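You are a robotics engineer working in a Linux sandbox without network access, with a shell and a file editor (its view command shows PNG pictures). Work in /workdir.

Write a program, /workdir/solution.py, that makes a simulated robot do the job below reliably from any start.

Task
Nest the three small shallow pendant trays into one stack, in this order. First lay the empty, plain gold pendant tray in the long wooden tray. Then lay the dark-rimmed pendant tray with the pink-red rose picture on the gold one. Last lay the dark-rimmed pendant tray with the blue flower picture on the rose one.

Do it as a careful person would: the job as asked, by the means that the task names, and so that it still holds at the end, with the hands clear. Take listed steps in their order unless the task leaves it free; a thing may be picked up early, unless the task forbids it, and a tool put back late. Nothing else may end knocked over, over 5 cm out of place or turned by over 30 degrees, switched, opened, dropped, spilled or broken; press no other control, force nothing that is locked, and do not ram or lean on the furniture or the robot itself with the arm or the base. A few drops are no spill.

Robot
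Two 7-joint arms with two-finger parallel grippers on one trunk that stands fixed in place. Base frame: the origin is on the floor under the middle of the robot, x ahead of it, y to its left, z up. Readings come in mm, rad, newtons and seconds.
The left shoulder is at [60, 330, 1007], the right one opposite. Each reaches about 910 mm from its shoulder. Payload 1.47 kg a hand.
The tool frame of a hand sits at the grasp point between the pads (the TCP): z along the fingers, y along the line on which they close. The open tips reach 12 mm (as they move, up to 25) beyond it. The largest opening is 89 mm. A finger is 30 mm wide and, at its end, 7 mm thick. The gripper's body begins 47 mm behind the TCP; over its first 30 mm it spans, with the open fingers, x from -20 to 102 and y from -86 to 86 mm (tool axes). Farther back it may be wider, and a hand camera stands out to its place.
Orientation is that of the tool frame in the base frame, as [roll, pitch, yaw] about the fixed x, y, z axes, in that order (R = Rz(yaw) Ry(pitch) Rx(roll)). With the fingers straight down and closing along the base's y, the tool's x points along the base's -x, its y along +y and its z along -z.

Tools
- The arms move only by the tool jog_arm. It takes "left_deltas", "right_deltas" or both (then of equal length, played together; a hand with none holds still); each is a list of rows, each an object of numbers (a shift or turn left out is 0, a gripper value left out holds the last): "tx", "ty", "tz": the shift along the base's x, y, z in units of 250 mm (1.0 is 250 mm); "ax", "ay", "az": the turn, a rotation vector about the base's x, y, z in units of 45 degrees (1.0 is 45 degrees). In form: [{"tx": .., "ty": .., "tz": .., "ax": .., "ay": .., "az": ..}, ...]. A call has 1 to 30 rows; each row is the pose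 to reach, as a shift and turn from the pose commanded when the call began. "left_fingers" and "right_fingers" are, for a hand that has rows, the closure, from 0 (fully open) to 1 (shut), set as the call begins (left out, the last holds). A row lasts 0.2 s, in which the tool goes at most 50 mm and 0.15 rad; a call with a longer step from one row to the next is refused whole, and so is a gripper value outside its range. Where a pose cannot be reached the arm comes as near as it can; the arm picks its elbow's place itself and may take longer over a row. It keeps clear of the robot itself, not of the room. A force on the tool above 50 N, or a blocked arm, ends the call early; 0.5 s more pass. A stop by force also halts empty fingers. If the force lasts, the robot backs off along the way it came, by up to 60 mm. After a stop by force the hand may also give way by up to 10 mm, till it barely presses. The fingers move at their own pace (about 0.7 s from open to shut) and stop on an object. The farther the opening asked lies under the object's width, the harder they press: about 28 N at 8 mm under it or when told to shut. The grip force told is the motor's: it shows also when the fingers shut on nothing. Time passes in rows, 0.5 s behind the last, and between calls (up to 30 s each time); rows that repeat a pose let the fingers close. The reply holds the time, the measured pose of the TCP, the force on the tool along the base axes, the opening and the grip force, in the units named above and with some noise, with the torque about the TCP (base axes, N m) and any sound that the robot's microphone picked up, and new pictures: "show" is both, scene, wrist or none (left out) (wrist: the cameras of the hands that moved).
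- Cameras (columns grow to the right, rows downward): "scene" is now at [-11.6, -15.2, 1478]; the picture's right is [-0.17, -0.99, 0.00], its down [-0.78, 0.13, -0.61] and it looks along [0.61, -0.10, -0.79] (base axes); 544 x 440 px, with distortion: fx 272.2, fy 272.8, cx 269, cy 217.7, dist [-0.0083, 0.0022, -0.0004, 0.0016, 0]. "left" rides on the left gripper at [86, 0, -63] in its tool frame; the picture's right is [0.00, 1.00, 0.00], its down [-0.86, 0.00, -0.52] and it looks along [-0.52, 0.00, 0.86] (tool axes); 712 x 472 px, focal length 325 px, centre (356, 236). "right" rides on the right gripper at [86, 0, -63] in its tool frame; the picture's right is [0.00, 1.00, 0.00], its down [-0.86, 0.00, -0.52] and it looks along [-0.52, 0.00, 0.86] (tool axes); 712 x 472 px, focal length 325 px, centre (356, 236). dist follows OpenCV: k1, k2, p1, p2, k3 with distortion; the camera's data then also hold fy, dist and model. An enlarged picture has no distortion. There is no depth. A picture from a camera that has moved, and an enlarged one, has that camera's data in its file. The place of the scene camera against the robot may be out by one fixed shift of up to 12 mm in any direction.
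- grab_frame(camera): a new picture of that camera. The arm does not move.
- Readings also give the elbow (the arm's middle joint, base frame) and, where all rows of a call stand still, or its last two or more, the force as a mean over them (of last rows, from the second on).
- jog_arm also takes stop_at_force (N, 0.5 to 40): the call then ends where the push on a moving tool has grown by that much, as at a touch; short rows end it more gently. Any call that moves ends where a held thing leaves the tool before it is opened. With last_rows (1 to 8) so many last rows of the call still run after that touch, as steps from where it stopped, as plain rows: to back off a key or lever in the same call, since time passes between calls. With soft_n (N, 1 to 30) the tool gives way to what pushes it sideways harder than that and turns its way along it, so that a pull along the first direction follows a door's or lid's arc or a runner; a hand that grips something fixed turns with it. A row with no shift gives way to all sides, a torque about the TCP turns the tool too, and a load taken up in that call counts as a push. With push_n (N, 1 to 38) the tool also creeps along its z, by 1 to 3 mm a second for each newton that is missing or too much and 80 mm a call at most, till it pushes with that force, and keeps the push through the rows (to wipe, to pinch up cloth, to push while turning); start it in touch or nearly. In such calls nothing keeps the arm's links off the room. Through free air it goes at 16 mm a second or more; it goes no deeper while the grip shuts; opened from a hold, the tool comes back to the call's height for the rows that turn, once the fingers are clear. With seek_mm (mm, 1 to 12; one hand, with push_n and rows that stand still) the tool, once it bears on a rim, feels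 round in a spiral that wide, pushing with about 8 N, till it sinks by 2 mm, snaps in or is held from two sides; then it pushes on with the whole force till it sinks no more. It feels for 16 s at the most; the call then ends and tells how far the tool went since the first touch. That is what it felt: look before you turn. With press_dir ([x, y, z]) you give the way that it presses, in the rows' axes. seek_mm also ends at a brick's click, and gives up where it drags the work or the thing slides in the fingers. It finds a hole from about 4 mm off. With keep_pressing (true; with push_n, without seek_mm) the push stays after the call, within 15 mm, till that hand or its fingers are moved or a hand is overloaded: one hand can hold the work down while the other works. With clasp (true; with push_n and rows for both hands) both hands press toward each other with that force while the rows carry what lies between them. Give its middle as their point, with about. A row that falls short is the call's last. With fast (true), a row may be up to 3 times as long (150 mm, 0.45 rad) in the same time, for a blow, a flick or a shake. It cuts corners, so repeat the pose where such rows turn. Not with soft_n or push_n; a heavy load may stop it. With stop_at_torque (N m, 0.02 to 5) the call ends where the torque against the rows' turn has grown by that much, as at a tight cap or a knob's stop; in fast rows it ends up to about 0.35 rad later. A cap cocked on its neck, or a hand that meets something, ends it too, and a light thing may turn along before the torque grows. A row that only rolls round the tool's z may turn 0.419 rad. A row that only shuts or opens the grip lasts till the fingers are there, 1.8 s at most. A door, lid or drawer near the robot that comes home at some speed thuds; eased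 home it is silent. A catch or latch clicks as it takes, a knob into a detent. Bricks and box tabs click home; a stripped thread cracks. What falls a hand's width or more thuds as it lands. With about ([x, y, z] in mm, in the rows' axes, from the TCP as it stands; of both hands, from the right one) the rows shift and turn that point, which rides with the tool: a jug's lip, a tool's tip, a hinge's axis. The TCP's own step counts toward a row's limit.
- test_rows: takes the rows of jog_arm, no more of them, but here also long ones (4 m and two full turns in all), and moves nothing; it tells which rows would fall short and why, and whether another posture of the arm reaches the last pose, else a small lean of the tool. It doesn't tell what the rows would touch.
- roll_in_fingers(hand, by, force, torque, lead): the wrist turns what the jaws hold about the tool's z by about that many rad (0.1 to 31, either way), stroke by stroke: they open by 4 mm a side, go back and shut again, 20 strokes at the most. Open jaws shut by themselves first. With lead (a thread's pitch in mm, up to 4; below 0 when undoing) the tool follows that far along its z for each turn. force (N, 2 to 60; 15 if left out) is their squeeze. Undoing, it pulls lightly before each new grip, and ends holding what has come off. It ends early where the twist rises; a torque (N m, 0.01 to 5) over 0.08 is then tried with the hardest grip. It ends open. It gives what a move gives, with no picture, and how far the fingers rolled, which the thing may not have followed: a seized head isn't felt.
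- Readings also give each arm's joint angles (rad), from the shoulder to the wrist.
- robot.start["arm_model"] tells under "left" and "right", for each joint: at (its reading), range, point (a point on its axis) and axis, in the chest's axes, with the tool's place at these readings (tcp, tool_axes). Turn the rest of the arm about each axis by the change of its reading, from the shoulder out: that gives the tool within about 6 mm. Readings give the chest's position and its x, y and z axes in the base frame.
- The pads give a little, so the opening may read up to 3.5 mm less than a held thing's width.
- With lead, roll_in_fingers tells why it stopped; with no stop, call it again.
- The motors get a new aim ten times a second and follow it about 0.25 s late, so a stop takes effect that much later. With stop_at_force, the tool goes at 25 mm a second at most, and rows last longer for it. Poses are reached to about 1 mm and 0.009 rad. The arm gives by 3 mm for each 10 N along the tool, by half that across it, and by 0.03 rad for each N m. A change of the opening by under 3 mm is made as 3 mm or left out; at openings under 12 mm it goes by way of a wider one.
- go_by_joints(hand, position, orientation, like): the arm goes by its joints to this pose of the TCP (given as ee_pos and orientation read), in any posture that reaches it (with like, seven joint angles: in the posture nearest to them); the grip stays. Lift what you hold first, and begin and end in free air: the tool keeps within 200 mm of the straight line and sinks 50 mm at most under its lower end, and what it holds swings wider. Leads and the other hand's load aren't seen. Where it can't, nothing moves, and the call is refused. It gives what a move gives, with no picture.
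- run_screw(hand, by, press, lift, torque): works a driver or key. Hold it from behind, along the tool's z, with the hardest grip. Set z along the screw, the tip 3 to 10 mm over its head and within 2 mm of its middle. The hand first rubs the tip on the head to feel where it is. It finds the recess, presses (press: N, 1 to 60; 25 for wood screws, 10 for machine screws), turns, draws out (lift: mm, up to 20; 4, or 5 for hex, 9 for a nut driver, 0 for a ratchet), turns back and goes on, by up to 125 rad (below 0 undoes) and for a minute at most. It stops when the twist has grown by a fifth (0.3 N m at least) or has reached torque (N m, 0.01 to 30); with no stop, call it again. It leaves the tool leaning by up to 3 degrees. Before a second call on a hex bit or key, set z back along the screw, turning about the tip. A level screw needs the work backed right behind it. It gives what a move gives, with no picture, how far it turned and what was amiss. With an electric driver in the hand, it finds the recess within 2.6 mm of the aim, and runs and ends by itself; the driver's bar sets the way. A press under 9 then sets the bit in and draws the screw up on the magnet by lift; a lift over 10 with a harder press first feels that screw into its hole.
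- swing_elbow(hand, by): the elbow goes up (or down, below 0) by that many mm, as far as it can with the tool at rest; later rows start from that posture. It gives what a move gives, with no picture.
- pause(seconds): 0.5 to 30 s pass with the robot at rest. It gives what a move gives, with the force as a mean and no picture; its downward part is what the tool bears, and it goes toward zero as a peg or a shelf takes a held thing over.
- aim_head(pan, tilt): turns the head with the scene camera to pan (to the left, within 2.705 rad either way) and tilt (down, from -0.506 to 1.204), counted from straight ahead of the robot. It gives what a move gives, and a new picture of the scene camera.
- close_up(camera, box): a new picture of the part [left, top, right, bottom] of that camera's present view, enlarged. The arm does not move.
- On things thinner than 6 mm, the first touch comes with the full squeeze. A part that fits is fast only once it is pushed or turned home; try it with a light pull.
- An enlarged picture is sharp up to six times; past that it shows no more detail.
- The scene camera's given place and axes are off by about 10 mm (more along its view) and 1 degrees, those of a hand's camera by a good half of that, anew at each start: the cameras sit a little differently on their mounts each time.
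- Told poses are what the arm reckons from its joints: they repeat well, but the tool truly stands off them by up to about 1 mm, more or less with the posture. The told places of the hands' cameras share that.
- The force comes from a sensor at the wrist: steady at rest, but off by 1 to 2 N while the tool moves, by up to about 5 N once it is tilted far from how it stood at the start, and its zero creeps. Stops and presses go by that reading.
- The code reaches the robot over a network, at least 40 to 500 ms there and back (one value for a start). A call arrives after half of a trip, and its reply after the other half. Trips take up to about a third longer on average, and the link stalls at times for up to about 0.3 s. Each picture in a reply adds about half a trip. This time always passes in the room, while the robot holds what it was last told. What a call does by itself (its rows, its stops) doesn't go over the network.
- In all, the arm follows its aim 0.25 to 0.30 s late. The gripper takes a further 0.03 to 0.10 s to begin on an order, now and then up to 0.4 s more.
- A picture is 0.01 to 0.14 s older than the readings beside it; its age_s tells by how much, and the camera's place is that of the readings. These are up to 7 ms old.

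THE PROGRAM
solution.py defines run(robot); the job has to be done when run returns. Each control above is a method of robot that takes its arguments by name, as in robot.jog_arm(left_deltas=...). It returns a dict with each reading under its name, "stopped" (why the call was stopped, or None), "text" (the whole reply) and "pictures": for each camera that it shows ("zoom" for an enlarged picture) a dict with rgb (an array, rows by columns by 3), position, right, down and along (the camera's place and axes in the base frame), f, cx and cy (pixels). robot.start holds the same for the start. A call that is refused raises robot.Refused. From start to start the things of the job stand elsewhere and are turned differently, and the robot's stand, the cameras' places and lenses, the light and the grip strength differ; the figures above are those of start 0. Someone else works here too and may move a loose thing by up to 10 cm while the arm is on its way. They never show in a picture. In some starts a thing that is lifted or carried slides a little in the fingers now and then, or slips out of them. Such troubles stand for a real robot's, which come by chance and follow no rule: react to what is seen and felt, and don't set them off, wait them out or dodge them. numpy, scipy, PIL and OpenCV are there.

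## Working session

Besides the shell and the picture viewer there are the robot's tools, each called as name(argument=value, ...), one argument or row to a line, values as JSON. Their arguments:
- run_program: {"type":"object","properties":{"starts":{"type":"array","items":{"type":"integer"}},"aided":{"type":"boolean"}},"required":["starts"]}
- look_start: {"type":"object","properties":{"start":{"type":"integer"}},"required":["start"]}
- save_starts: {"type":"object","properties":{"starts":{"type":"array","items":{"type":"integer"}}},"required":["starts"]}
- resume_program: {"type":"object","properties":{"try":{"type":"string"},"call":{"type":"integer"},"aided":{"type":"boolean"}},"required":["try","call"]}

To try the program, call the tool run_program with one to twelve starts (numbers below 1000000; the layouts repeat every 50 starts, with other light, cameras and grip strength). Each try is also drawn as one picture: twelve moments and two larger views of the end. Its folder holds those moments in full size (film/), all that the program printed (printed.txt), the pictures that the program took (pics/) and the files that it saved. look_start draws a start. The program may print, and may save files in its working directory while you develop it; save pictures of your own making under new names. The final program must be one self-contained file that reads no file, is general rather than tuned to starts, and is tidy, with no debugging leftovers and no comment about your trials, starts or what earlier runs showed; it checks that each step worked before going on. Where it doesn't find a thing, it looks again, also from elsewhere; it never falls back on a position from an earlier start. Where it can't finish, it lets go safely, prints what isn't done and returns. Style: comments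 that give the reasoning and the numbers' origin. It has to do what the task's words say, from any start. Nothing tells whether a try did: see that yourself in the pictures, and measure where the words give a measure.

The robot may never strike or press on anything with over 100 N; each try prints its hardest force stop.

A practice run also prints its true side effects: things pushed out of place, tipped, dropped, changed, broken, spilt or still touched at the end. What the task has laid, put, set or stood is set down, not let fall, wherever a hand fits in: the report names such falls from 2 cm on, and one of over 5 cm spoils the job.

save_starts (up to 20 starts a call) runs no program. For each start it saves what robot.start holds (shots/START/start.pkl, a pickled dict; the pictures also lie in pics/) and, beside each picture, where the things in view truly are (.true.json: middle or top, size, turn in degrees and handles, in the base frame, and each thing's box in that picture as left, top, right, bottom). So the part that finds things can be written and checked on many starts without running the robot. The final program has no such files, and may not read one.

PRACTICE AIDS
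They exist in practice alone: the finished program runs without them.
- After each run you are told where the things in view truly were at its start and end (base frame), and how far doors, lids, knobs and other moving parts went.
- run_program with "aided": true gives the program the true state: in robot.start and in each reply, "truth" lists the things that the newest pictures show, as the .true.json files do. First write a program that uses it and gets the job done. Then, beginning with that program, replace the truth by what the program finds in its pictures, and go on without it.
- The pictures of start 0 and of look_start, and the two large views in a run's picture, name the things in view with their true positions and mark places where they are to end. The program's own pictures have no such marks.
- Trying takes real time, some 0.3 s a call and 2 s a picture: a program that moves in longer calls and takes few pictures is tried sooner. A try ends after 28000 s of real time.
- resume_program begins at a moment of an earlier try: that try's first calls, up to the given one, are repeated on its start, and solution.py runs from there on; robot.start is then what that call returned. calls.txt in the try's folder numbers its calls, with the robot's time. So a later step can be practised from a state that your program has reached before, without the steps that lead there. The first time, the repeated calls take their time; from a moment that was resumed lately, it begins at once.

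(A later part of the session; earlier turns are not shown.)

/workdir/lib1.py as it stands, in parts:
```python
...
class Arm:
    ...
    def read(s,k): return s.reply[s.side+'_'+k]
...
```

```bash
cd /workdir && sed -n 800,1170p dev/sol.py
```

```text
        """The arm for this place, with the other out of its way."""
        arm = self.arm_for(xy)
        for other in self.arms:
            if other is not arm:
                other.park()
        return arm

    def off_edge(self, xy):
        """The distance behind the table's front edge, less the 10 that this may be out by."""
        return xy[..., 0] - self.edge[0] - self.edge[1] * xy[..., 1] - 10

    def clearances(self, xy):
        """The distances to the wall and to each other pendant; 2 less for those, as their eyelets may be anywhere."""
        pendants = self.obstacles + [self.goal()] * (self.level > 0)    # the stack may be half hidden
        return np.array([self.tray.off_wall(xy)] + [length(xy - at) - RADIUS - 2 for at in pendants])

    def room(self, xy):
        return self.clearances(xy).min(0)

    def crowding(self, xy):
        """By how much a place lacks room for the open fingers at any twist (36 mm) and some to spare."""
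        return np.maximum(42 - np.minimum(self.room(xy), self.off_edge(xy) + RADIUS), 0)

    def free_spot(self, kind, arms, near):
        spots = grid((400, -600), (800, 600), 5).reshape(-1, 2)
        spots = spots[np.max([arm.distance(spots) for arm in arms], 0) < REACH - 15]
        for at in self.others(kind) + [self.goal()] * (kind != GOLD):
            spots = spots[length(spots - at) > APART]
        return spots[np.argmin(20 * self.crowding(spots) + length(spots - near))]

    def plan_grip(self, arm, disc, on_stack, least):
        """The best Grip that leaves at least so much room beside the fingers, or None."""
        # Gripping off the fingers' middle keeps them from a wall. A pendant that the tray keeps from being drawn
        # within reach is taken by a leaning hand, with the low end of the pads.
        stances = [(shift, 0) for shift in (np.arange(-6, 7, 1.5) if disc.flat else np.arange(-12, 13, 1.5))]
        if arm.distance(disc.xy) > REACH and self.tray.outside(disc.xy) < 2 * RADIUS:
            stances += [(-way * PAD_END, way * angle) for angle in GRIP_LEANS for way in (-1, 1)]
        choices = []
        for twist in TWISTS:
            side = arm.camera_side(disc.xy, twist)
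            # The two places that the jaws meet have to be about level. The eyelet has to stay out of the jaws
            # unless the pendant is well off the ground: a fingertip would ride up on it with a jolt.
            cocked = disc.tilt * heading(skew(side, direction(disc.slope)))[1]
            awry = 0 if disc.eyelet is None else skew(side, disc.eyelet)
            if cocked > 8 or (awry > 40 and not disc.raised):
                continue
            gap = OPEN_GAP if awry <= 40 else WIDE_GAP
            sweep = finger_sweep(side, gap)
            for shift, angle in stances:
                tip, lean = disc.xy + shift * heading(side), angle * heading(side)
                room = (self.tray.off_wall if on_stack else self.room)(tip + sweep).min()
                if room >= least and arm.distance(tip + WRIST * np.radians(lean)) <= STRETCH:
                    cost = (max(awry, 15) + 2 * cocked + 2 * max(least + 5 - room, 0) ** 2
                            + shift ** 2 / (2 if disc.flat else 6) + 3 * abs(angle) + outwardness(twist))
                    choices.append((cost, Grip(tip, twist, lean, gap, self.tray.floor(tip + sweep).max())))
        return min(choices, key=lambda choice: choice[0])[1] if choices else None

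    # ---- handling

    def disturb(self):
        """The pendant whose turn it is no longer lies as it was set down."""
        for kind in ORDER[self.level:]:
            self.set_down.pop(kind, None)

    def pick_up(self, arm, kind, disc, grip, layers):
        """Take a pendant that has so many layers of others under it."""
        arm.move(arm.within_reach(grip.tip, LOOK), grip.twist)
        arm.move(point(grip.tip, HOVER), lean=grip.lean, gap=grip.gap)
        tip = grip.tip + self.see_again(arm, arm.camera.grab(), kind, disc).xy - disc.xy
        if disc.flat and not layers:    # the pads end 1.7 over the fingertips, so these have to be on the ground
            early = arm.touch_down(point(tip, grip.floor + arm.corner_drop - OPEN_TIPS), grip.lean)
            if early is None or early > THICK - 0.5:
                raise Mishap("the fingers did not come down beside the pendant")
            arm.height_error = early
        else:                           # and at this height the pads miss a pendant below
            arm.sink(point(tip, grip.floor + layers * THICK - 0.3), grip.lean)
        arm.set_gap(GRIP_GAP)
        self.holding = arm, tip
        self.disturb()
        self.carry(arm, kind, tip, lean=grip.lean, step=8.0)

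    def check_hold(self, arm, kind):
        self.last_seen[kind] = arm.tip[:2]
        if arm.reading("finger_gap") < HOLD_GAP:
            self.holding = None
            raise Mishap(f"the {kind} pendant is not in the fingers")

    def carry(self, arm, kind, xy, twist=None, lean=None, step=25.0):
        stopped = arm.go(point(xy, CARRY), twist, lean, step)
        self.check_hold(arm, kind)
        if stopped or length(arm.tip[:2] - xy) > 6:
            raise Mishap(stopped or "the hand fell short")

    def lower(self, arm, kind, xy, ground, twist=None):
        """Lower the held pendant until it touches; tell how much higher than ground that was."""
        self.carry(arm, kind, xy, twist)
        early = arm.touch_down(point(xy, ground + arm.height_error))
        self.check_hold(arm, kind)
        if early is None or early > 7:    # a wall stands 10 over the tray's floor
            raise Mishap(f"there is no ground for the {kind} pendant")
        return early

    def set_aside(self, arm, kind, arms):
        """Set the held pendant down in the clear, within reach of these arms."""
        spot = self.free_spot(kind, arms, self.holding[1])
        arm.rise(CARRY)
        self.lower(arm, kind, spot, self.tray.floor(spot))
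        self.let_go(arm)

    def let_go(self, arm):
        arm.set_gap(OPEN_GAP)
        self.holding = None
        arm.rise(HOVER)

    def put_back(self):
        """After a mishap: set a pendant that is still held down where it came from."""
        if self.holding:
            arm, xy = self.holding
            arm.rise(CARRY)
            arm.go(point(xy, CARRY), step=25.0)
            self.last_seen[ORDER[self.level]] = arm.tip[:2]
            arm.touch_down(point(arm.tip, self.tray.floor(xy)))
            self.let_go(arm)

    def slide_goal(self, arm, disc):
        """Where to draw a pendant: not far, within reach, to where the fingers fit, and not into anything."""
        goals = disc.xy + grid((-200, -200), (200, 200), 4).reshape(-1, 2)
        goals = goals[length(goals - disc.xy) > 15]
        paths = disc.xy + (goals - disc.xy)[:, None] * np.linspace(0.1, 1, 25)[:, None]
        needed = np.minimum(self.clearances(disc.xy), RADIUS + 5) - 0.5
        squeeze = np.maximum(needed[:, None] - self.clearances(paths).min(-1), 0).sum(0)
        fit = np.max([self.room(goals[:, None] + finger_sweep(side, OPEN_GAP, 7.5)).min(1)
                      for side in self.tray.yaw + np.arange(0, 180, 15)], 0)
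        tight = np.maximum([8 - fit, RADIUS + 6 - self.room(goals), RADIUS + 10 - self.off_edge(goals)], 0).sum(0)
        beyond = arm.distance(goals) - REACH
        too_far = np.maximum(beyond - 45 * (self.tray.outside(goals) < 0), 0)    # a leaning grip gains 45
        cost = (length(goals - disc.xy) + 3 * np.maximum(beyond + 20, 0) + 10 * too_far
                + 200 * squeeze + 20 * tight + 3 * self.crowding(goals))
        for at in self.tried:
            cost += 10 * np.maximum(20 - length(goals - at), 0)
        return goals[cost.argmin()]

    def plan_slide(self, arm, disc, goal):
        """The hand's lean, and its twists at both ends of the way."""
        way = direction(goal - disc.xy)
        touch = disc.centre + point(DISH_TOUCH * heading(way), 0)
        # The hand leans the way it goes if it can, with its camera on the raised side; leaning toward the
        # shoulder is also what lets it reach a far pendant.
        for angle, turn in sorted(((angle, turn) for angle in range(25, 51, 5) for turn in range(-180, 180, 10)),
                                  key=lambda choice: 3 * choice[0] + abs(choice[1])):
            toward, (cos, sin) = heading(way + turn), heading(angle)
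            ends = np.array([touch[:2], goal + DISH_HOOK * heading(way)]) - FINGER_HALF * cos * toward
            twists = (way + turn + 180 - arm.camera_side(ends, 0)) % 360
            # The raised part of the fingers' end has to pass over the wall.
            end_face = touch + grid((0, -7), (30, 7), 2).reshape(-1, 2) @ [point(-cos * toward, sin),
                                                                          point(heading(way + turn + 90), 0)]
            on_wall = (self.tray.off_wall(end_face[:, :2]) < 3) & (end_face[:, 2] < WALL_TOP + 2)
            if (not on_wall.any() and arm.distance(ends + WRIST * sin * toward).max() < REACH - 20
                    and np.abs(twists - 180).max() <= 160):
                return angle * toward, twists
        raise Mishap("a pendant is out of reach")

    def slide(self, arm, kind, disc):
        """Draw a flat pendant to where it can be gripped, with an edge of the shut, leaning fingers in its dish."""
        goal = self.slide_goal(arm, disc)
        lean, twists = self.plan_slide(arm, disc, goal)
        way = heading(direction(goal - disc.xy))
        cos, sin = heading(length(lean))
        to_tip = FINGER_HALF * point(-cos * heading(direction(lean)), sin)
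        start = disc.centre + point(DISH_TOUCH * way, 0) + to_tip
        arm.move(arm.within_reach(disc.xy, LOOK), twists[0], gap=FULL_GAP)
        arm.move(start + [0, 0, 45], twists[0], lean)
        start[:2] += self.see_again(arm, arm.camera.grab(), kind, disc).xy - disc.xy
        arm.move(start + [0, 0, 25], lean=lean, gap=0.0)
        arm.rub(start, goal + DISH_HOOK * way + to_tip[:2], twists[1], lean, step=3.0)
        self.disturb()
        self.last_seen[kind] = goal
        arm.rise(arm.tip[2] + 40)

    def turn(self, arm, kind, disc, grip):
        """Turn a pendant under the shut fingertips, till its eyelet is out of the way of this grip."""
        by = (arm.camera_side(disc.xy, grip.twist) - disc.eyelet + 90) % 180 - 90
        by /= 0.85    # the share of the hand's turn that the pendant follows
        twist = np.clip(grip.twist - by, TWISTS[0] + max(-by, 0), TWISTS[-1] - max(by, 0))
        arm.move(arm.within_reach(disc.xy, LOOK), twist)
        arm.move(point(disc.xy, HOVER), gap=FULL_GAP)
        seen = self.see_again(arm, arm.camera.grab(), kind, disc)
        arm.set_gap(0.0)
        arm.rub(seen.centre, seen.xy, twist + by)
        self.disturb()

    def plan_nudge(self, disc):
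        """The push that best brings a pendant clear of wall and stack, as the tip's start and end."""
        choices = []
        for way, aside, push in grid((0, -12, 10), (350, 12, 28), (10, 6, 6)).reshape(-1, 3):
            axes = square_axes(way)
            rear = max(RADIUS, EYELET_RADIUS - EYELET_AT * heading(disc.eyelet) @ axes[0])
            # The fingers come down 4 behind the pendant; their face, 7 ahead of the tip, then does the pushing.
            start, end = np.array([[-rear - 4 - FINGER_THICK, aside], [push - RADIUS - 7, aside]])
            track = disc.xy + grid(start - [FINGER_THICK, FINGER_HALF], end + [FINGER_THICK, FINGER_HALF], 3) @ axes
            # They stay on the ground if they can, else just over what is in the way; shut, they are 1 short.
            height = self.tray.floor(track).max() + 0.5
            if self.tray.off_wall(track).min() < 2:
                height = WALL_TOP + 0.2
            elif self.room(track).min() < 0:
                height += max(self.level, 1) * THICK
            bite = disc.at(-RADIUS * axes[0])[2] - height - 1
            # Pushed into the wall, a pendant takes the light wooden tray along.
            place = disc.xy + push * axes[0]
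            lacks = np.maximum([3 - bite, RADIUS + 2 - self.tray.off_wall(place), RADIUS + 1 - self.room(place)], 0)
            cost = lacks @ [8, 6, 4] + 2 * height + self.crowding(place) / 2 + abs(aside) / 3
            choices.append((cost, point(disc.xy + [start, end] @ axes, height)))
        return min(choices, key=lambda choice: choice[0])[1]

    def nudge(self, arm, disc):
        """Push a pendant off the wall or the stack. Pressed on, as for a slide, it would stick there."""
        start, end = self.plan_nudge(disc)
        sides = arm.camera_side(start, TWISTS)
        twist = TWISTS[np.argmin(3 * skew(sides, direction(end - start) + 90) + outwardness(TWISTS))]
        arm.move(arm.within_reach(start[:2], LOOK), twist)
        arm.move(point(start, HOVER), gap=0.0)
        height = arm.sink(start)
        self.disturb()
        arm.go(point(end, height), step=2.0, stop_at_force=2.0)

    def lay(self, arm, kind):
        """Carry the held pendant to its goal and set it down there."""
        goal, ground = self.goal(), TRAY_FLOOR + self.level * THICK
        # Along the tray if it can be: that leaves most room for the fingers, and all eyelets out of their way.
        sides = arm.camera_side(goal, TWISTS)
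        stands = goal - SIGHT_OFFSET * heading(sides)
        awkward = 2 * np.maximum(arm.distance(stands) - STRETCH, 0) + np.maximum(self.tray.outside(stands) + 45, 0)
        twist = TWISTS[np.argmin(np.maximum(skew(sides, self.tray.yaw), 10) + outwardness(TWISTS)
                                 + np.abs(TWISTS - arm.twist) / 6 + (self.level > 0) * awkward)]
        aim = self.sight(arm, kind, goal, twist) if self.level else goal
        # The touch comes about 0.4 late, and a pendant's thickness later still where one is missing from the stack.
        if aim is not None and (self.lower(arm, kind, aim, ground, twist) > -0.4 - THICK / 2 or self.level == 0):
            self.let_go(arm)
            self.set_down[kind] = aim
            return
        self.set_aside(arm, kind, [arm])
        self.level -= 1
        self.last_seen[ORDER[self.level]], self.tried = self.goal(), []
        self.disturb()
        if self.level == 0:
            self.choose_goal()
        arm.camera.calibrated = False    # the fault may also have been the camera's
        raise Mishap(f"the {ORDER[self.level]} pendant does not lie as it was laid")

    def sight(self, arm, kind, goal, twist):
        """Where the tip has to go to nest the held pendant, or None if the one below is not fit for that.

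        Seen in one picture, the two pendants share all of the camera's errors.
        """
        below = ORDER[self.level - 1]
        for _ in range(3):
            stand = goal - SIGHT_OFFSET * heading(arm.camera_side(goal, twist))
            self.carry(arm, kind, stand, twist)
            view = arm.camera.grab()
            target = arm.camera.search(view, below, goal, 110, TRAY_FLOOR + self.level * THICK)
            if target is None and length(self.holding[1] - goal) < RADIUS:
                raise Mishap(f"the {below} pendant may have come along from the stack")
            if target is None:
                return None
            moved, goal = length(target.xy - goal) > 8, target.xy
            self.pin = goal, self.tray
            if not self.tray.takes_hand(goal):
                return None
            if not moved:
                held = arm.camera.measure(view, kind, Disc(arm.tip + [0, 0, THICK]))
                return goal - (held.xy - arm.tip[:2] if held else 0) if is_nested(target, self.level - 1) else None
        return None

    # ---- the rounds

    def is_laid(self, arm, kind, disc):
        arm.move(point(disc.xy, HOVER))
        close = self.see_again(arm, arm.camera.grab(), kind, disc)
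        self.last_seen[kind] = close.xy
        if self.level == 0:
            return self.tray.takes_hand(close.xy)
        # Where it was let go, the touch has told what it lies on; elsewhere its height has to tell.
        on_top = length(close.xy - self.set_down[kind]) < 10 or self.lies_high(close)
        # The look from higher up is coarser, but shows the far side of the stack better.
        return (on_top and self.tray.floor(close.xy) == TRAY_FLOOR and is_nested(close, self.level)
                and overhang(disc, self.level) <= 2 * NESTED)

    def lies_high(self, disc):
        """Whether a pendant is nearer to the height of its place in the stack than to one below."""
        return disc.top > TRAY_FLOOR + (self.level + 0.5) * THICK

    def count_go(self, disc):
        """Which go this is at the pendant as it lies now; the mark shifts with both its place and its turn."""
        mark = disc.xy + 10 * disc.flat * heading(disc.eyelet)
        self.tried.append(mark)
        return sum(length(at - mark) < 3 for at in self.tried)

    def round(self):
        kind = ORDER[self.level]
        arm, disc = self.locate(kind)
        self.measure_tray(arm)    # each time, for it is so light that fingertips on its floor shift it
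        if kind in self.set_down and self.is_laid(arm, kind, disc):
            self.level, self.pin, self.tried = self.level + 1, (self.last_seen[kind], self.tray), []
            return
        if disc.tilt < 2 * FLAT and self.room(disc.xy) > 30:    # with nothing to lean on, that is glare on gold
            disc.flat = True
            if abs(disc.top - self.tray.floor(disc.xy) - THICK) > THICK:    # and its height is known
                arm.camera.calibrated = False
        if disc.flat and self.tray.off_wall(disc.xy) < RADIUS / 2:    # it balances on top of the wall
            disc.flat, disc.raised = False, True
        go = self.count_go(disc)
        if go > 8:
            raise Unfinished(f"the {kind} pendant cannot be got from where it lies")
        # A grip that is too high only misses, but one too low takes the stack along: in doubt, high comes first.
        signs = [length(disc.xy - self.goal()) < RADIUS, self.lies_high(disc)]
        on_stack = self.level > 0 and disc.flat and sum(signs) >= min(go, 2)
        # Two grips, the second with more room than the 2 that the tray's outline may be out by, then other means.
        least = (np.inf, 2, 5)[go % 3]
        grip = self.plan_grip(arm, disc, on_stack, least)
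        if grip:
            self.pick_up(arm, kind, disc, grip, self.level if on_stack else 0)
            if not disc.flat or grip.lean.any():    # it hangs askew, and is gripped anew once it lies flat
                self.set_aside(arm, kind, [arm])
            elif self.can_lay(arm):
                self.lay(arm, kind)
            else:                                   # for the other hand
                self.set_aside(arm, kind, self.arms)
        elif on_stack or (not disc.flat and (go % 3 or disc.tilt > 2 * FLAT)):
            self.nudge(arm, disc)    # one that barely leans gives little to push on, so its third go is a slide
        elif self.room(disc.xy) > 19 and (grip := self.plan_grip(arm, Disc(disc.centre), False, least)):
            self.turn(arm, kind, disc, grip)    # only the eyelet is in the way, and the shut fingers (18) fit
        else:
            self.slide(arm, kind, disc)

    def do(self):
        for arm in self.arms:
            arm.home()
        self.survey_tray()
        self.choose_goal()
        for _ in range(ROUNDS):
            try:
                self.round()
            except (Mishap, self.robot.Refused) as mishap:
                print(f"Looking again: {mishap}")
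                self.put_back()
            if self.level == len(ORDER):
                return
        raise Unfinished("too many steps went wrong")


def outwardness(twist):
    """A cost for turning the hand's bulky camera side outward, where the tall things stand."""
    return 25 * np.maximum(-heading(twist)[..., 0], 0)


def run(robot):
    job = Job(robot)
    try:
        job.do()
        print("The three pendant trays are nested in the wooden tray.")
    except (Unfinished, robot.Refused) as reason:
        print(f"Not finished: {reason}. Still to be laid: {', '.join(ORDER[job.level:])}.")
    finally:
        job.put_back()
        for arm in job.arms:
            arm.park()
```

```bash
cd /workdir && grep -n -E '^#(69[0-9]|70[0-6]|99[0-9]|100[0-4]) ' runs/036_start420/debug.txt | cut -c1-420; grep -n 'stopped in row' runs/036_start420/debug.txt | grep -v 'grown\|touch' | cut -c1-500 | head
```

```text
34:      #34 r t38 10 [ 680.5 -102.3  758.3] F [-0.2, 0.4, 0.0] gap 45.1 q [0.2, 0.9, 0.2, 1.3, -0.2, 1.0, 2.8] stopped in row 6 (right hand): the force on the tool changed by as much as was a
67:      #59 r t77 10 [ 685.2 -145.1  759.4] F [0.1, 0.6, -0.3] gap 39.0 q [-0.3, 1.1, 1.0, 1.3, -0.9, 1.2, -2.4] stopped in row 6 (right hand): the force on the tool changed by as much as was a
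86:      #73 r t101 10 [ 691.5 -145.5  758.2] F [-0.2, 0.8, 0.2] gap 45.1 q [0.1, 0.9, 0.2, 1.3, -0.2, 1.0, 2.7] stopped in row 7 (right hand): the force on the tool changed by as much as was a
94:      #78 r t108 9 [770.8 -77.  767.2] F [-0.1, 0.6, 0.3] gap 31.7 q [0.2, 1.2, 0.3, 0.7, -0.3, 1.1, 2.1] stopped in row 3 (right hand): the force on the tool changed by as much as was a
124:      #100 r t140 10 [593.4  64.3 758.4] F [-0.2, 0.4, 0.1] gap 45.1 q [0.1, 1.1, 1.0, 1.2, -0.9, 1.2, -2.4] stopped in row 7 (right hand): the force on the tool changed by as much as was a
154:      #122 r t169 10 [ 685.3 -124.   759.7] F [-0.8, 0.7, 0.3] gap 31.4 q [-0.2, 1.1, 0.9, 1.3, -0.9, 1.2, -2.4] stopped in row 6 (right hand): the force on the tool changed by as much as was a
172:      #135 r t184 10 [ 699.4 -123.8  758.5] F [-0.2, 0.9, 0.0] gap 44.8 q [-0.2, 1.1, 0.9, 1.2, -0.8, 1.2, -2.4] stopped in row 7 (right hand): the force on the tool changed by as much as was a
233:      #177 r t255 10 [764.1 -90.2 772.3] F [-0.3, 0.5, 0.1] gap 0.0 q [-0.2, 1.1, 0.7, 1.3, -0.5, 0.6, -0.4] stopped in row 8 (right hand): the force on the tool changed by as much as was a
254:      #191 r t280 10 [ 781.3 -116.6  772.2] F [0.3, 0.3, 0.2] gap 0.0 q [-0.0, 0.9, 0.4, 1.4, -0.7, 0.5, 0.5] stopped in row 7 (right hand): the force on the tool changed by as much as was a
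275:      #205 r t304 10 [ 773.1 -125.4  772.5] F [-0.5, 0.3, -0.2] gap 0.0 q [0.2, 0.9, 0.2, 1.3, -0.7, 0.7, 1.1] stopped in row 7 (right hand): the force on the tool changed by as much as was a
```

```bash
cd /workdir && grep -n -E ' #(99[0-9]|100[0-4]) ' runs/036_start420/debug.txt | cut -c1-700; echo; grep -n -E ' #(69[7-9]|70[0-5]) ' runs/036_start420/debug.txt | cut -c1-700; sed -n '/#990/,/#1004/p' runs/036_start420/debug.txt | grep -v '^      #' | cut -c1-300
```

```text
1433:      #990 r t1655 6 [ 719.7 -127.9  891.3] F [-0.2, 0.0, 0.0] gap 88.3 q [0.3, 0.9, 0.1, 0.8, -0.1, 1.4, -0.3] 
1437:      #993 r t1660 20 [665.9 -36.1 959.9] F [-0.4, 0.2, 0.0] gap 88.3 q [0.3, 0.9, 0.5, 0.8, -0.3, 1.6, -2.3] 
1441:      #995 r t1662 4 [ 721.  -133.3  888.9] F [-0.4, -0.2, -0.2] gap 88.3 q [0.1, 0.9, 0.4, 0.8, -0.3, 1.4, -2.5] 
1442:      #996 r t1664 4 [ 805.1 -107.6  802.4] F [-0.4, 0.3, 0.4] gap 44.5 q [0.2, 1.2, 0.3, 0.7, -0.5, 1.1, -2.4] 
1444:      #999 r t1666 6 [ 805.1 -108.7  770.8] F [0.0, 0.0, -0.1] gap 44.5 q [0.2, 1.2, 0.3, 0.7, -0.5, 1.0, -2.4] 
1445:      #1000 r t1668 9 [ 804.2 -108.5  766.6] F [0.2, 0.2, 0.6] gap 44.5 q [0.2, 1.2, 0.3, 0.7, -0.5, 1.0, -2.4] stopped in row 5 (right hand): the force on the tool changed by as much as was a
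1447:      #1001 r t1669 1 [ 804.6 -108.9  767.9] F [0.3, -0.7, 2.5] gap 32.0 q [0.2, 1.2, 0.3, 0.7, -0.5, 1.0, -2.4] 
1448:      #1002 r t1670 2 [ 803.3 -108.5  770.6] F [0.1, -0.2, 2.4] gap 21.8 q [0.2, 1.2, 0.3, 0.7, -0.5, 1.0, -2.4] stopped in row 2 (right hand): the force on the tool passed its limit at 50 N (t
1451:      #1003 r t1671 2 [ 803.1 -108.6  799.2] F [-0.6, -0.3, -0.1] gap 21.8 q [0.2, 1.2, 0.3, 0.7, -0.5, 1.1, -2.4] 
1452:      #1004 r t1672 4 [ 722.5 -132.8  890.2] F [0.1, 0.1, -0.2] gap 89.0 q [0.1, 0.9, 0.4, 0.8, -0.3, 1.4, -2.5] 

1001:      #697 r t1139 3 [ 715.4 -113.6  889. ] F [-0.3, -0.3, -0.3] gap 89.0 q [0.3, 0.9, 0.1, 0.8, -0.0, 1.4, 0.2] 
1005:      #700 r t1145 20 [689.  -92.9 961.2] F [-0.5, -0.3, -0.3] gap 89.0 q [0.5, 0.8, -0.3, 0.8, 0.2, 1.6, 2.4] 
1011:      #702 r t1150 19 [706.3 -88.4 889.2] F [-0.1, -0.2, -0.7] gap 89.0 q [0.3, 0.9, 0.1, 0.8, -0.1, 1.4, 0.2] 
1012:      #703 r t1151 3 [755.6 -70.5 803.8] F [-0.1, -0.1, 1.3] gap 0.0 q [0.3, 1.1, 0.1, 0.7, -0.1, 1.2, 0.2] 
1013:      #704 r t1156 16 [753.6 -71.6 768.9] F [0.0, -0.3, 0.4] gap 0.0 q [0.3, 1.2, 0.1, 0.7, -0.1, 1.2, 0.2] stopped in row 16 (right hand): the force on the tool changed by as much as was 
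1016:      #705 r t1157 3 [753.3 -71.5 799.2] F [0.3, -0.5, -0.9] gap 0.0 q [0.3, 1.2, 0.1, 0.7, -0.1, 1.2, 0.2] 
     measure (view, blue flower, Disc([ 793.6 -104.6  764. ] tilt 0.0 eye None)) -> Disc([ 792.5 -105.3  766.5] tilt 1.3 eye 328.0) #992
   locate  -> (right, Disc([ 792.5 -105.3  766.5] tilt 1.3 eye 328.0)) obst ([774.5 -71.3]) TRUE empt [773.2 -71.4] z767 t0 e296; tray [781.0, -18.0, 764.0] -89.0; rose [773.4 -72.3] z770 t0 e249; blue [ 791.7 -106.8] z767 t0 e326
>> measure_tray (right)
   measure_tray  -> None Tray([782. -16.] 91.0) TRUE empt [773.2 -71.4] z767 t0 e296; tray [781.0, -18.0, 764.0] -89.0; rose [773.4 -72.3] z770 t0 e249; blue [ 791.7 -106.8] z767 t0 e326
     plan_grip (right, Disc([ 792.5 -105.3  766.5] tilt 1.3 eye 328.0), False, 2) -> ([ 805.2 -108.2], 330.0, [-15.6   3.6], 45.0, 764.0) 
>> pick_up (right, blue flower, Disc([ 792.5 -105.3  766.5] tilt 1.3 eye 328.0), ([ 805.2 -108.2], 330.0, [-15.6   3.6], 45.0, 764.0), 0)
     measure (view, blue flower, Disc([ 792.5 -105.3  766.5] tilt 1.3 eye 328.0)) -> Disc([ 792.  -105.8  767.2] tilt 0.2 eye 320.0) #998
     touch_down ([ 804.7 -108.7  766.7], [-15.6   3.6]) -> -0.1 
!! pick_up Mishap('the blue flower pendant is not in the fingers')
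>> locate (blue flower)
```

```bash
cd /workdir && cat dev/harness.py; cat mk.sh; cat lg.py; ls runs/036_start420 | head; ls runs/036_start420/pics | wc -l
```

```text
# ======================= development harness (not part of the final file)
import pickle, functools, traceback, time
_F = open('debug.txt', 'w'); _LOG = []
def dbg(*a): print(*a, file=_F, flush=True)
def _s(x):
    if isinstance(x, Arm): return x.side
    if isinstance(x, Disc): return 'Disc(%s tilt %.1f eye %s)' % (x.centre.round(1), x.tilt, x.eyelet)
    if isinstance(x, Tray): return 'Tray(%s %.1f)' % (x.middle.round(1), x.yaw)
    if isinstance(x, View): return 'view'
    if isinstance(x, Rotation): return 'R'
    if isinstance(x, np.ndarray): return str(x.round(1)) if x.size < 9 else 'arr'
    if isinstance(x, (tuple, list)): return '(' + ', '.join(_s(v) for v in x) + ')'
    if isinstance(x, (float, np.floating)): return '%.1f' % x
    return str(x)
class _Proxy:
    def __init__(s, r): s._r = r; s.start = r.start; s.Refused = r.Refused; s.n = 0; s.truth = {}
    def __getattr__(s, name):
        def call(**k):
            try: r = getattr(s._r, name)(**k)
            except s._r.Refused as e: dbg('   REFUSED', name, str(e)[:300]); raise
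            s.n += 1
            for t in r.get('truth') or []: s.truth[t['name']] = t
            if r.get('pictures'): _LOG.append((s.n, name, k.get('camera'), {n: {a: (cv2.imencode('.png', b)[1] if a == 'rgb' else b) for a, b in p.items()} for n, p in r['pictures'].items()}, r.get('truth')))
            if name in ('jog_arm', 'go_by_joints'):
                side = k.get('hand') or ('left' if 'left_deltas' in k else 'right')
                R = Rotation.from_euler('xyz', r[side + '_orientation']); tip = r[side + '_ee_pos'] + R.apply([0, 0, TIP])
                dbg('      #%d' % s.n, side[0], 't%.0f' % r['time_s'], len(k.get(side + '_deltas', [])), tip.round(1), 'F', r[side + '_force'], 'gap', r[side + '_finger_gap'], 'q', np.round(r[side + '_joint angles'], 1).tolist(), (r['stopped'] or '')[:80], *[l[:110] for l in r['text'].split('\n') if 'reach' in l or 'sound' in l or 'heard' in l])
            return r
        return call
def _trace(cls, name, extra=None, enter=False):
    f = getattr(cls, name) if cls else globals()[name]
    @functools.wraps(f)
    def g(*a, **k):
        args = _s(a[1:] if cls else a)
        if enter: dbg('>>', name, args)
        try: r = f(*a, **k)
        except Exception as e: dbg('!!', name, repr(e)); raise
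        if not enter or r is not None or extra: dbg('  ' if enter else '    ', name, '' if enter else args, '->', _s(r), extra(a[0]) if extra else '')
        return r
    setattr(cls, name, g) if cls else globals().__setitem__(name, g)
def _truth(job):
    out = []
    for n, t in job.robot.truth.items():
        if 'pendant' in n and 'centre' in t and 'yaw' in t: out.append('%s %s z%d t%d e%d' % (n[:4], (np.array(t['centre'][:2]) - 4 * heading(t['yaw'] + 90)).round(1), t['foot_top_z'][1], t['tilt'], (t['yaw'] + 90) % 360))
        if n == 'work tray': out.append('tray %s %s' % (t['top'], t['yaw']))
    return ' TRUE ' + '; '.join(out) if out else ''
_trace(Job, 'survey', lambda j: _s([j.tray, j.edge, *j.last_seen.values()]) + _truth(j), True)
_trace(Job, 'measure_tray', lambda j: _s(j.tray) + _truth(j), True)
_trace(Job, 'locate', lambda j: 'obst ' + _s(j.obstacles) + _truth(j), True)
for _n in ('pick_up', 'slide', 'nudge', 'turn', 'lay', 'sight', 'lower', 'set_aside', 'is_laid', 'calibrate'): _trace(Job, _n, None, True)
for _n in ('plan_grip', 'plan_nudge', 'plan_slide', 'slide_goal', 'free_spot'): _trace(Job, _n)
_trace(Camera, 'measure', lambda c: '#%d' % c.robot.n); _trace(Camera, 'calibrate', lambda c: '%s %s' % (c.mount[:3].round(1), np.degrees(c.mount[3:]).round(2)))
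_trace(Arm, 'touch_down'); _trace(None, 'overhang'); _trace(None, 'is_nested')
_run = run
def run(robot):
    t0 = time.process_time()
    try: _run(_Proxy(robot))
    except Exception: dbg(traceback.format_exc()); raise
    finally: dbg('cpu', round(time.process_time() - t0, 1)); pickle.dump(_LOG, open('log.pkl', 'wb'))
#!/bin/sh
# mk.sh [extra hook file]: dev build
cat dev/sol.py dev/harness.py $1 > solution.py
import pickle, cv2, numpy as np, importlib.util, sys
spec=importlib.util.spec_from_file_location('s','/workdir/dev/sol.py'); s=importlib.util.module_from_spec(spec); spec.loader.exec_module(s)
def load(run):
    out={}
    for n,call,cam,pics,truth in pickle.load(open('/workdir/runs/%s/log.pkl'%run,'rb')):
        for name,p in pics.items():
            out[n]=dict(p,call=call,cam=cam,truth=truth,png=p['rgb'])
    return out
def pic(L,n):
    p=dict(L[n]); p['rgb']=cv2.imdecode(p['png'],1); return p
def sheet(ims,path,cols=3,w=480):
    ims=[cv2.resize(i,(w,int(w*472/712))) for i in ims]
    while len(ims)%cols: ims.append(np.zeros_like(ims[0]))
    cv2.imwrite(path,np.vstack([np.hstack(ims[i:i+cols]) for i in range(0,len(ims),cols)])[...,::-1])
if __name__=='__main__':
    ims=[]
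    for a in sys.argv[1:]:
        run,ns=a.split(':'); L=load(run)
        for n in ns.split(','):
            im=pic(L,int(n))['rgb'].copy(); cv2.putText(im,n,(8,30),0,1,(0,255,0),2); ims.append(im)
    sheet(ims,'/tmp/s.png')
calls.txt
debug.txt
film
film.png
log.pkl
pics
printed.txt
solution.py
918
```

```bash
cd /workdir && cp dev/sol.py dev/sol_v8.py && cp dev/sol.py solution.py && awk 'length>120' solution.py | wc -l && python -m pyflakes solution.py 2>&1 | head; python -c "import ast;ast.parse(open('solution.py').read())" && grep -n -i -E 'truth|open\(|pickle|debug' solution.py; cat chk.py
```

```text
0
python3.13: No module named pyflakes
# paste 'truly, at the end' lines on stdin
import sys,re,numpy as np
for l in sys.stdin:
    P={}
    for n,k in (('empty pendant tray','g'),('rose pendant','r'),('bluebell pendant','b')):
        m=re.search(n+r' middle \[(.*?)\], turned (\S+)',l)
        if m:
            v=np.array(eval(m.group(1))); a=np.radians(float(m.group(2))+90); P[k]=v-4*np.array([np.cos(a),np.sin(a),0])
    m=re.search(r'work tray top \[(.*?)\], turned (\S+)',l)
    if len(P)<3: print(l[:8],'missing',P); continue
    s=''
    if m:
        t=np.array(eval(m.group(1))); a=np.radians(float(m.group(2))); d=(P['g']-t)[:2]
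        s='in tray along %.0f across %.0f'%(d@[np.cos(a),np.sin(a)],d@[-np.sin(a),np.cos(a)])
    print(l[:4],'z',[P[k][2] for k in 'grb'],'rose-gold %.1f blue-rose %.1f'%(np.linalg.norm((P['r']-P['g'])[:2]),np.linalg.norm((P['b']-P['r'])[:2])),s)
```

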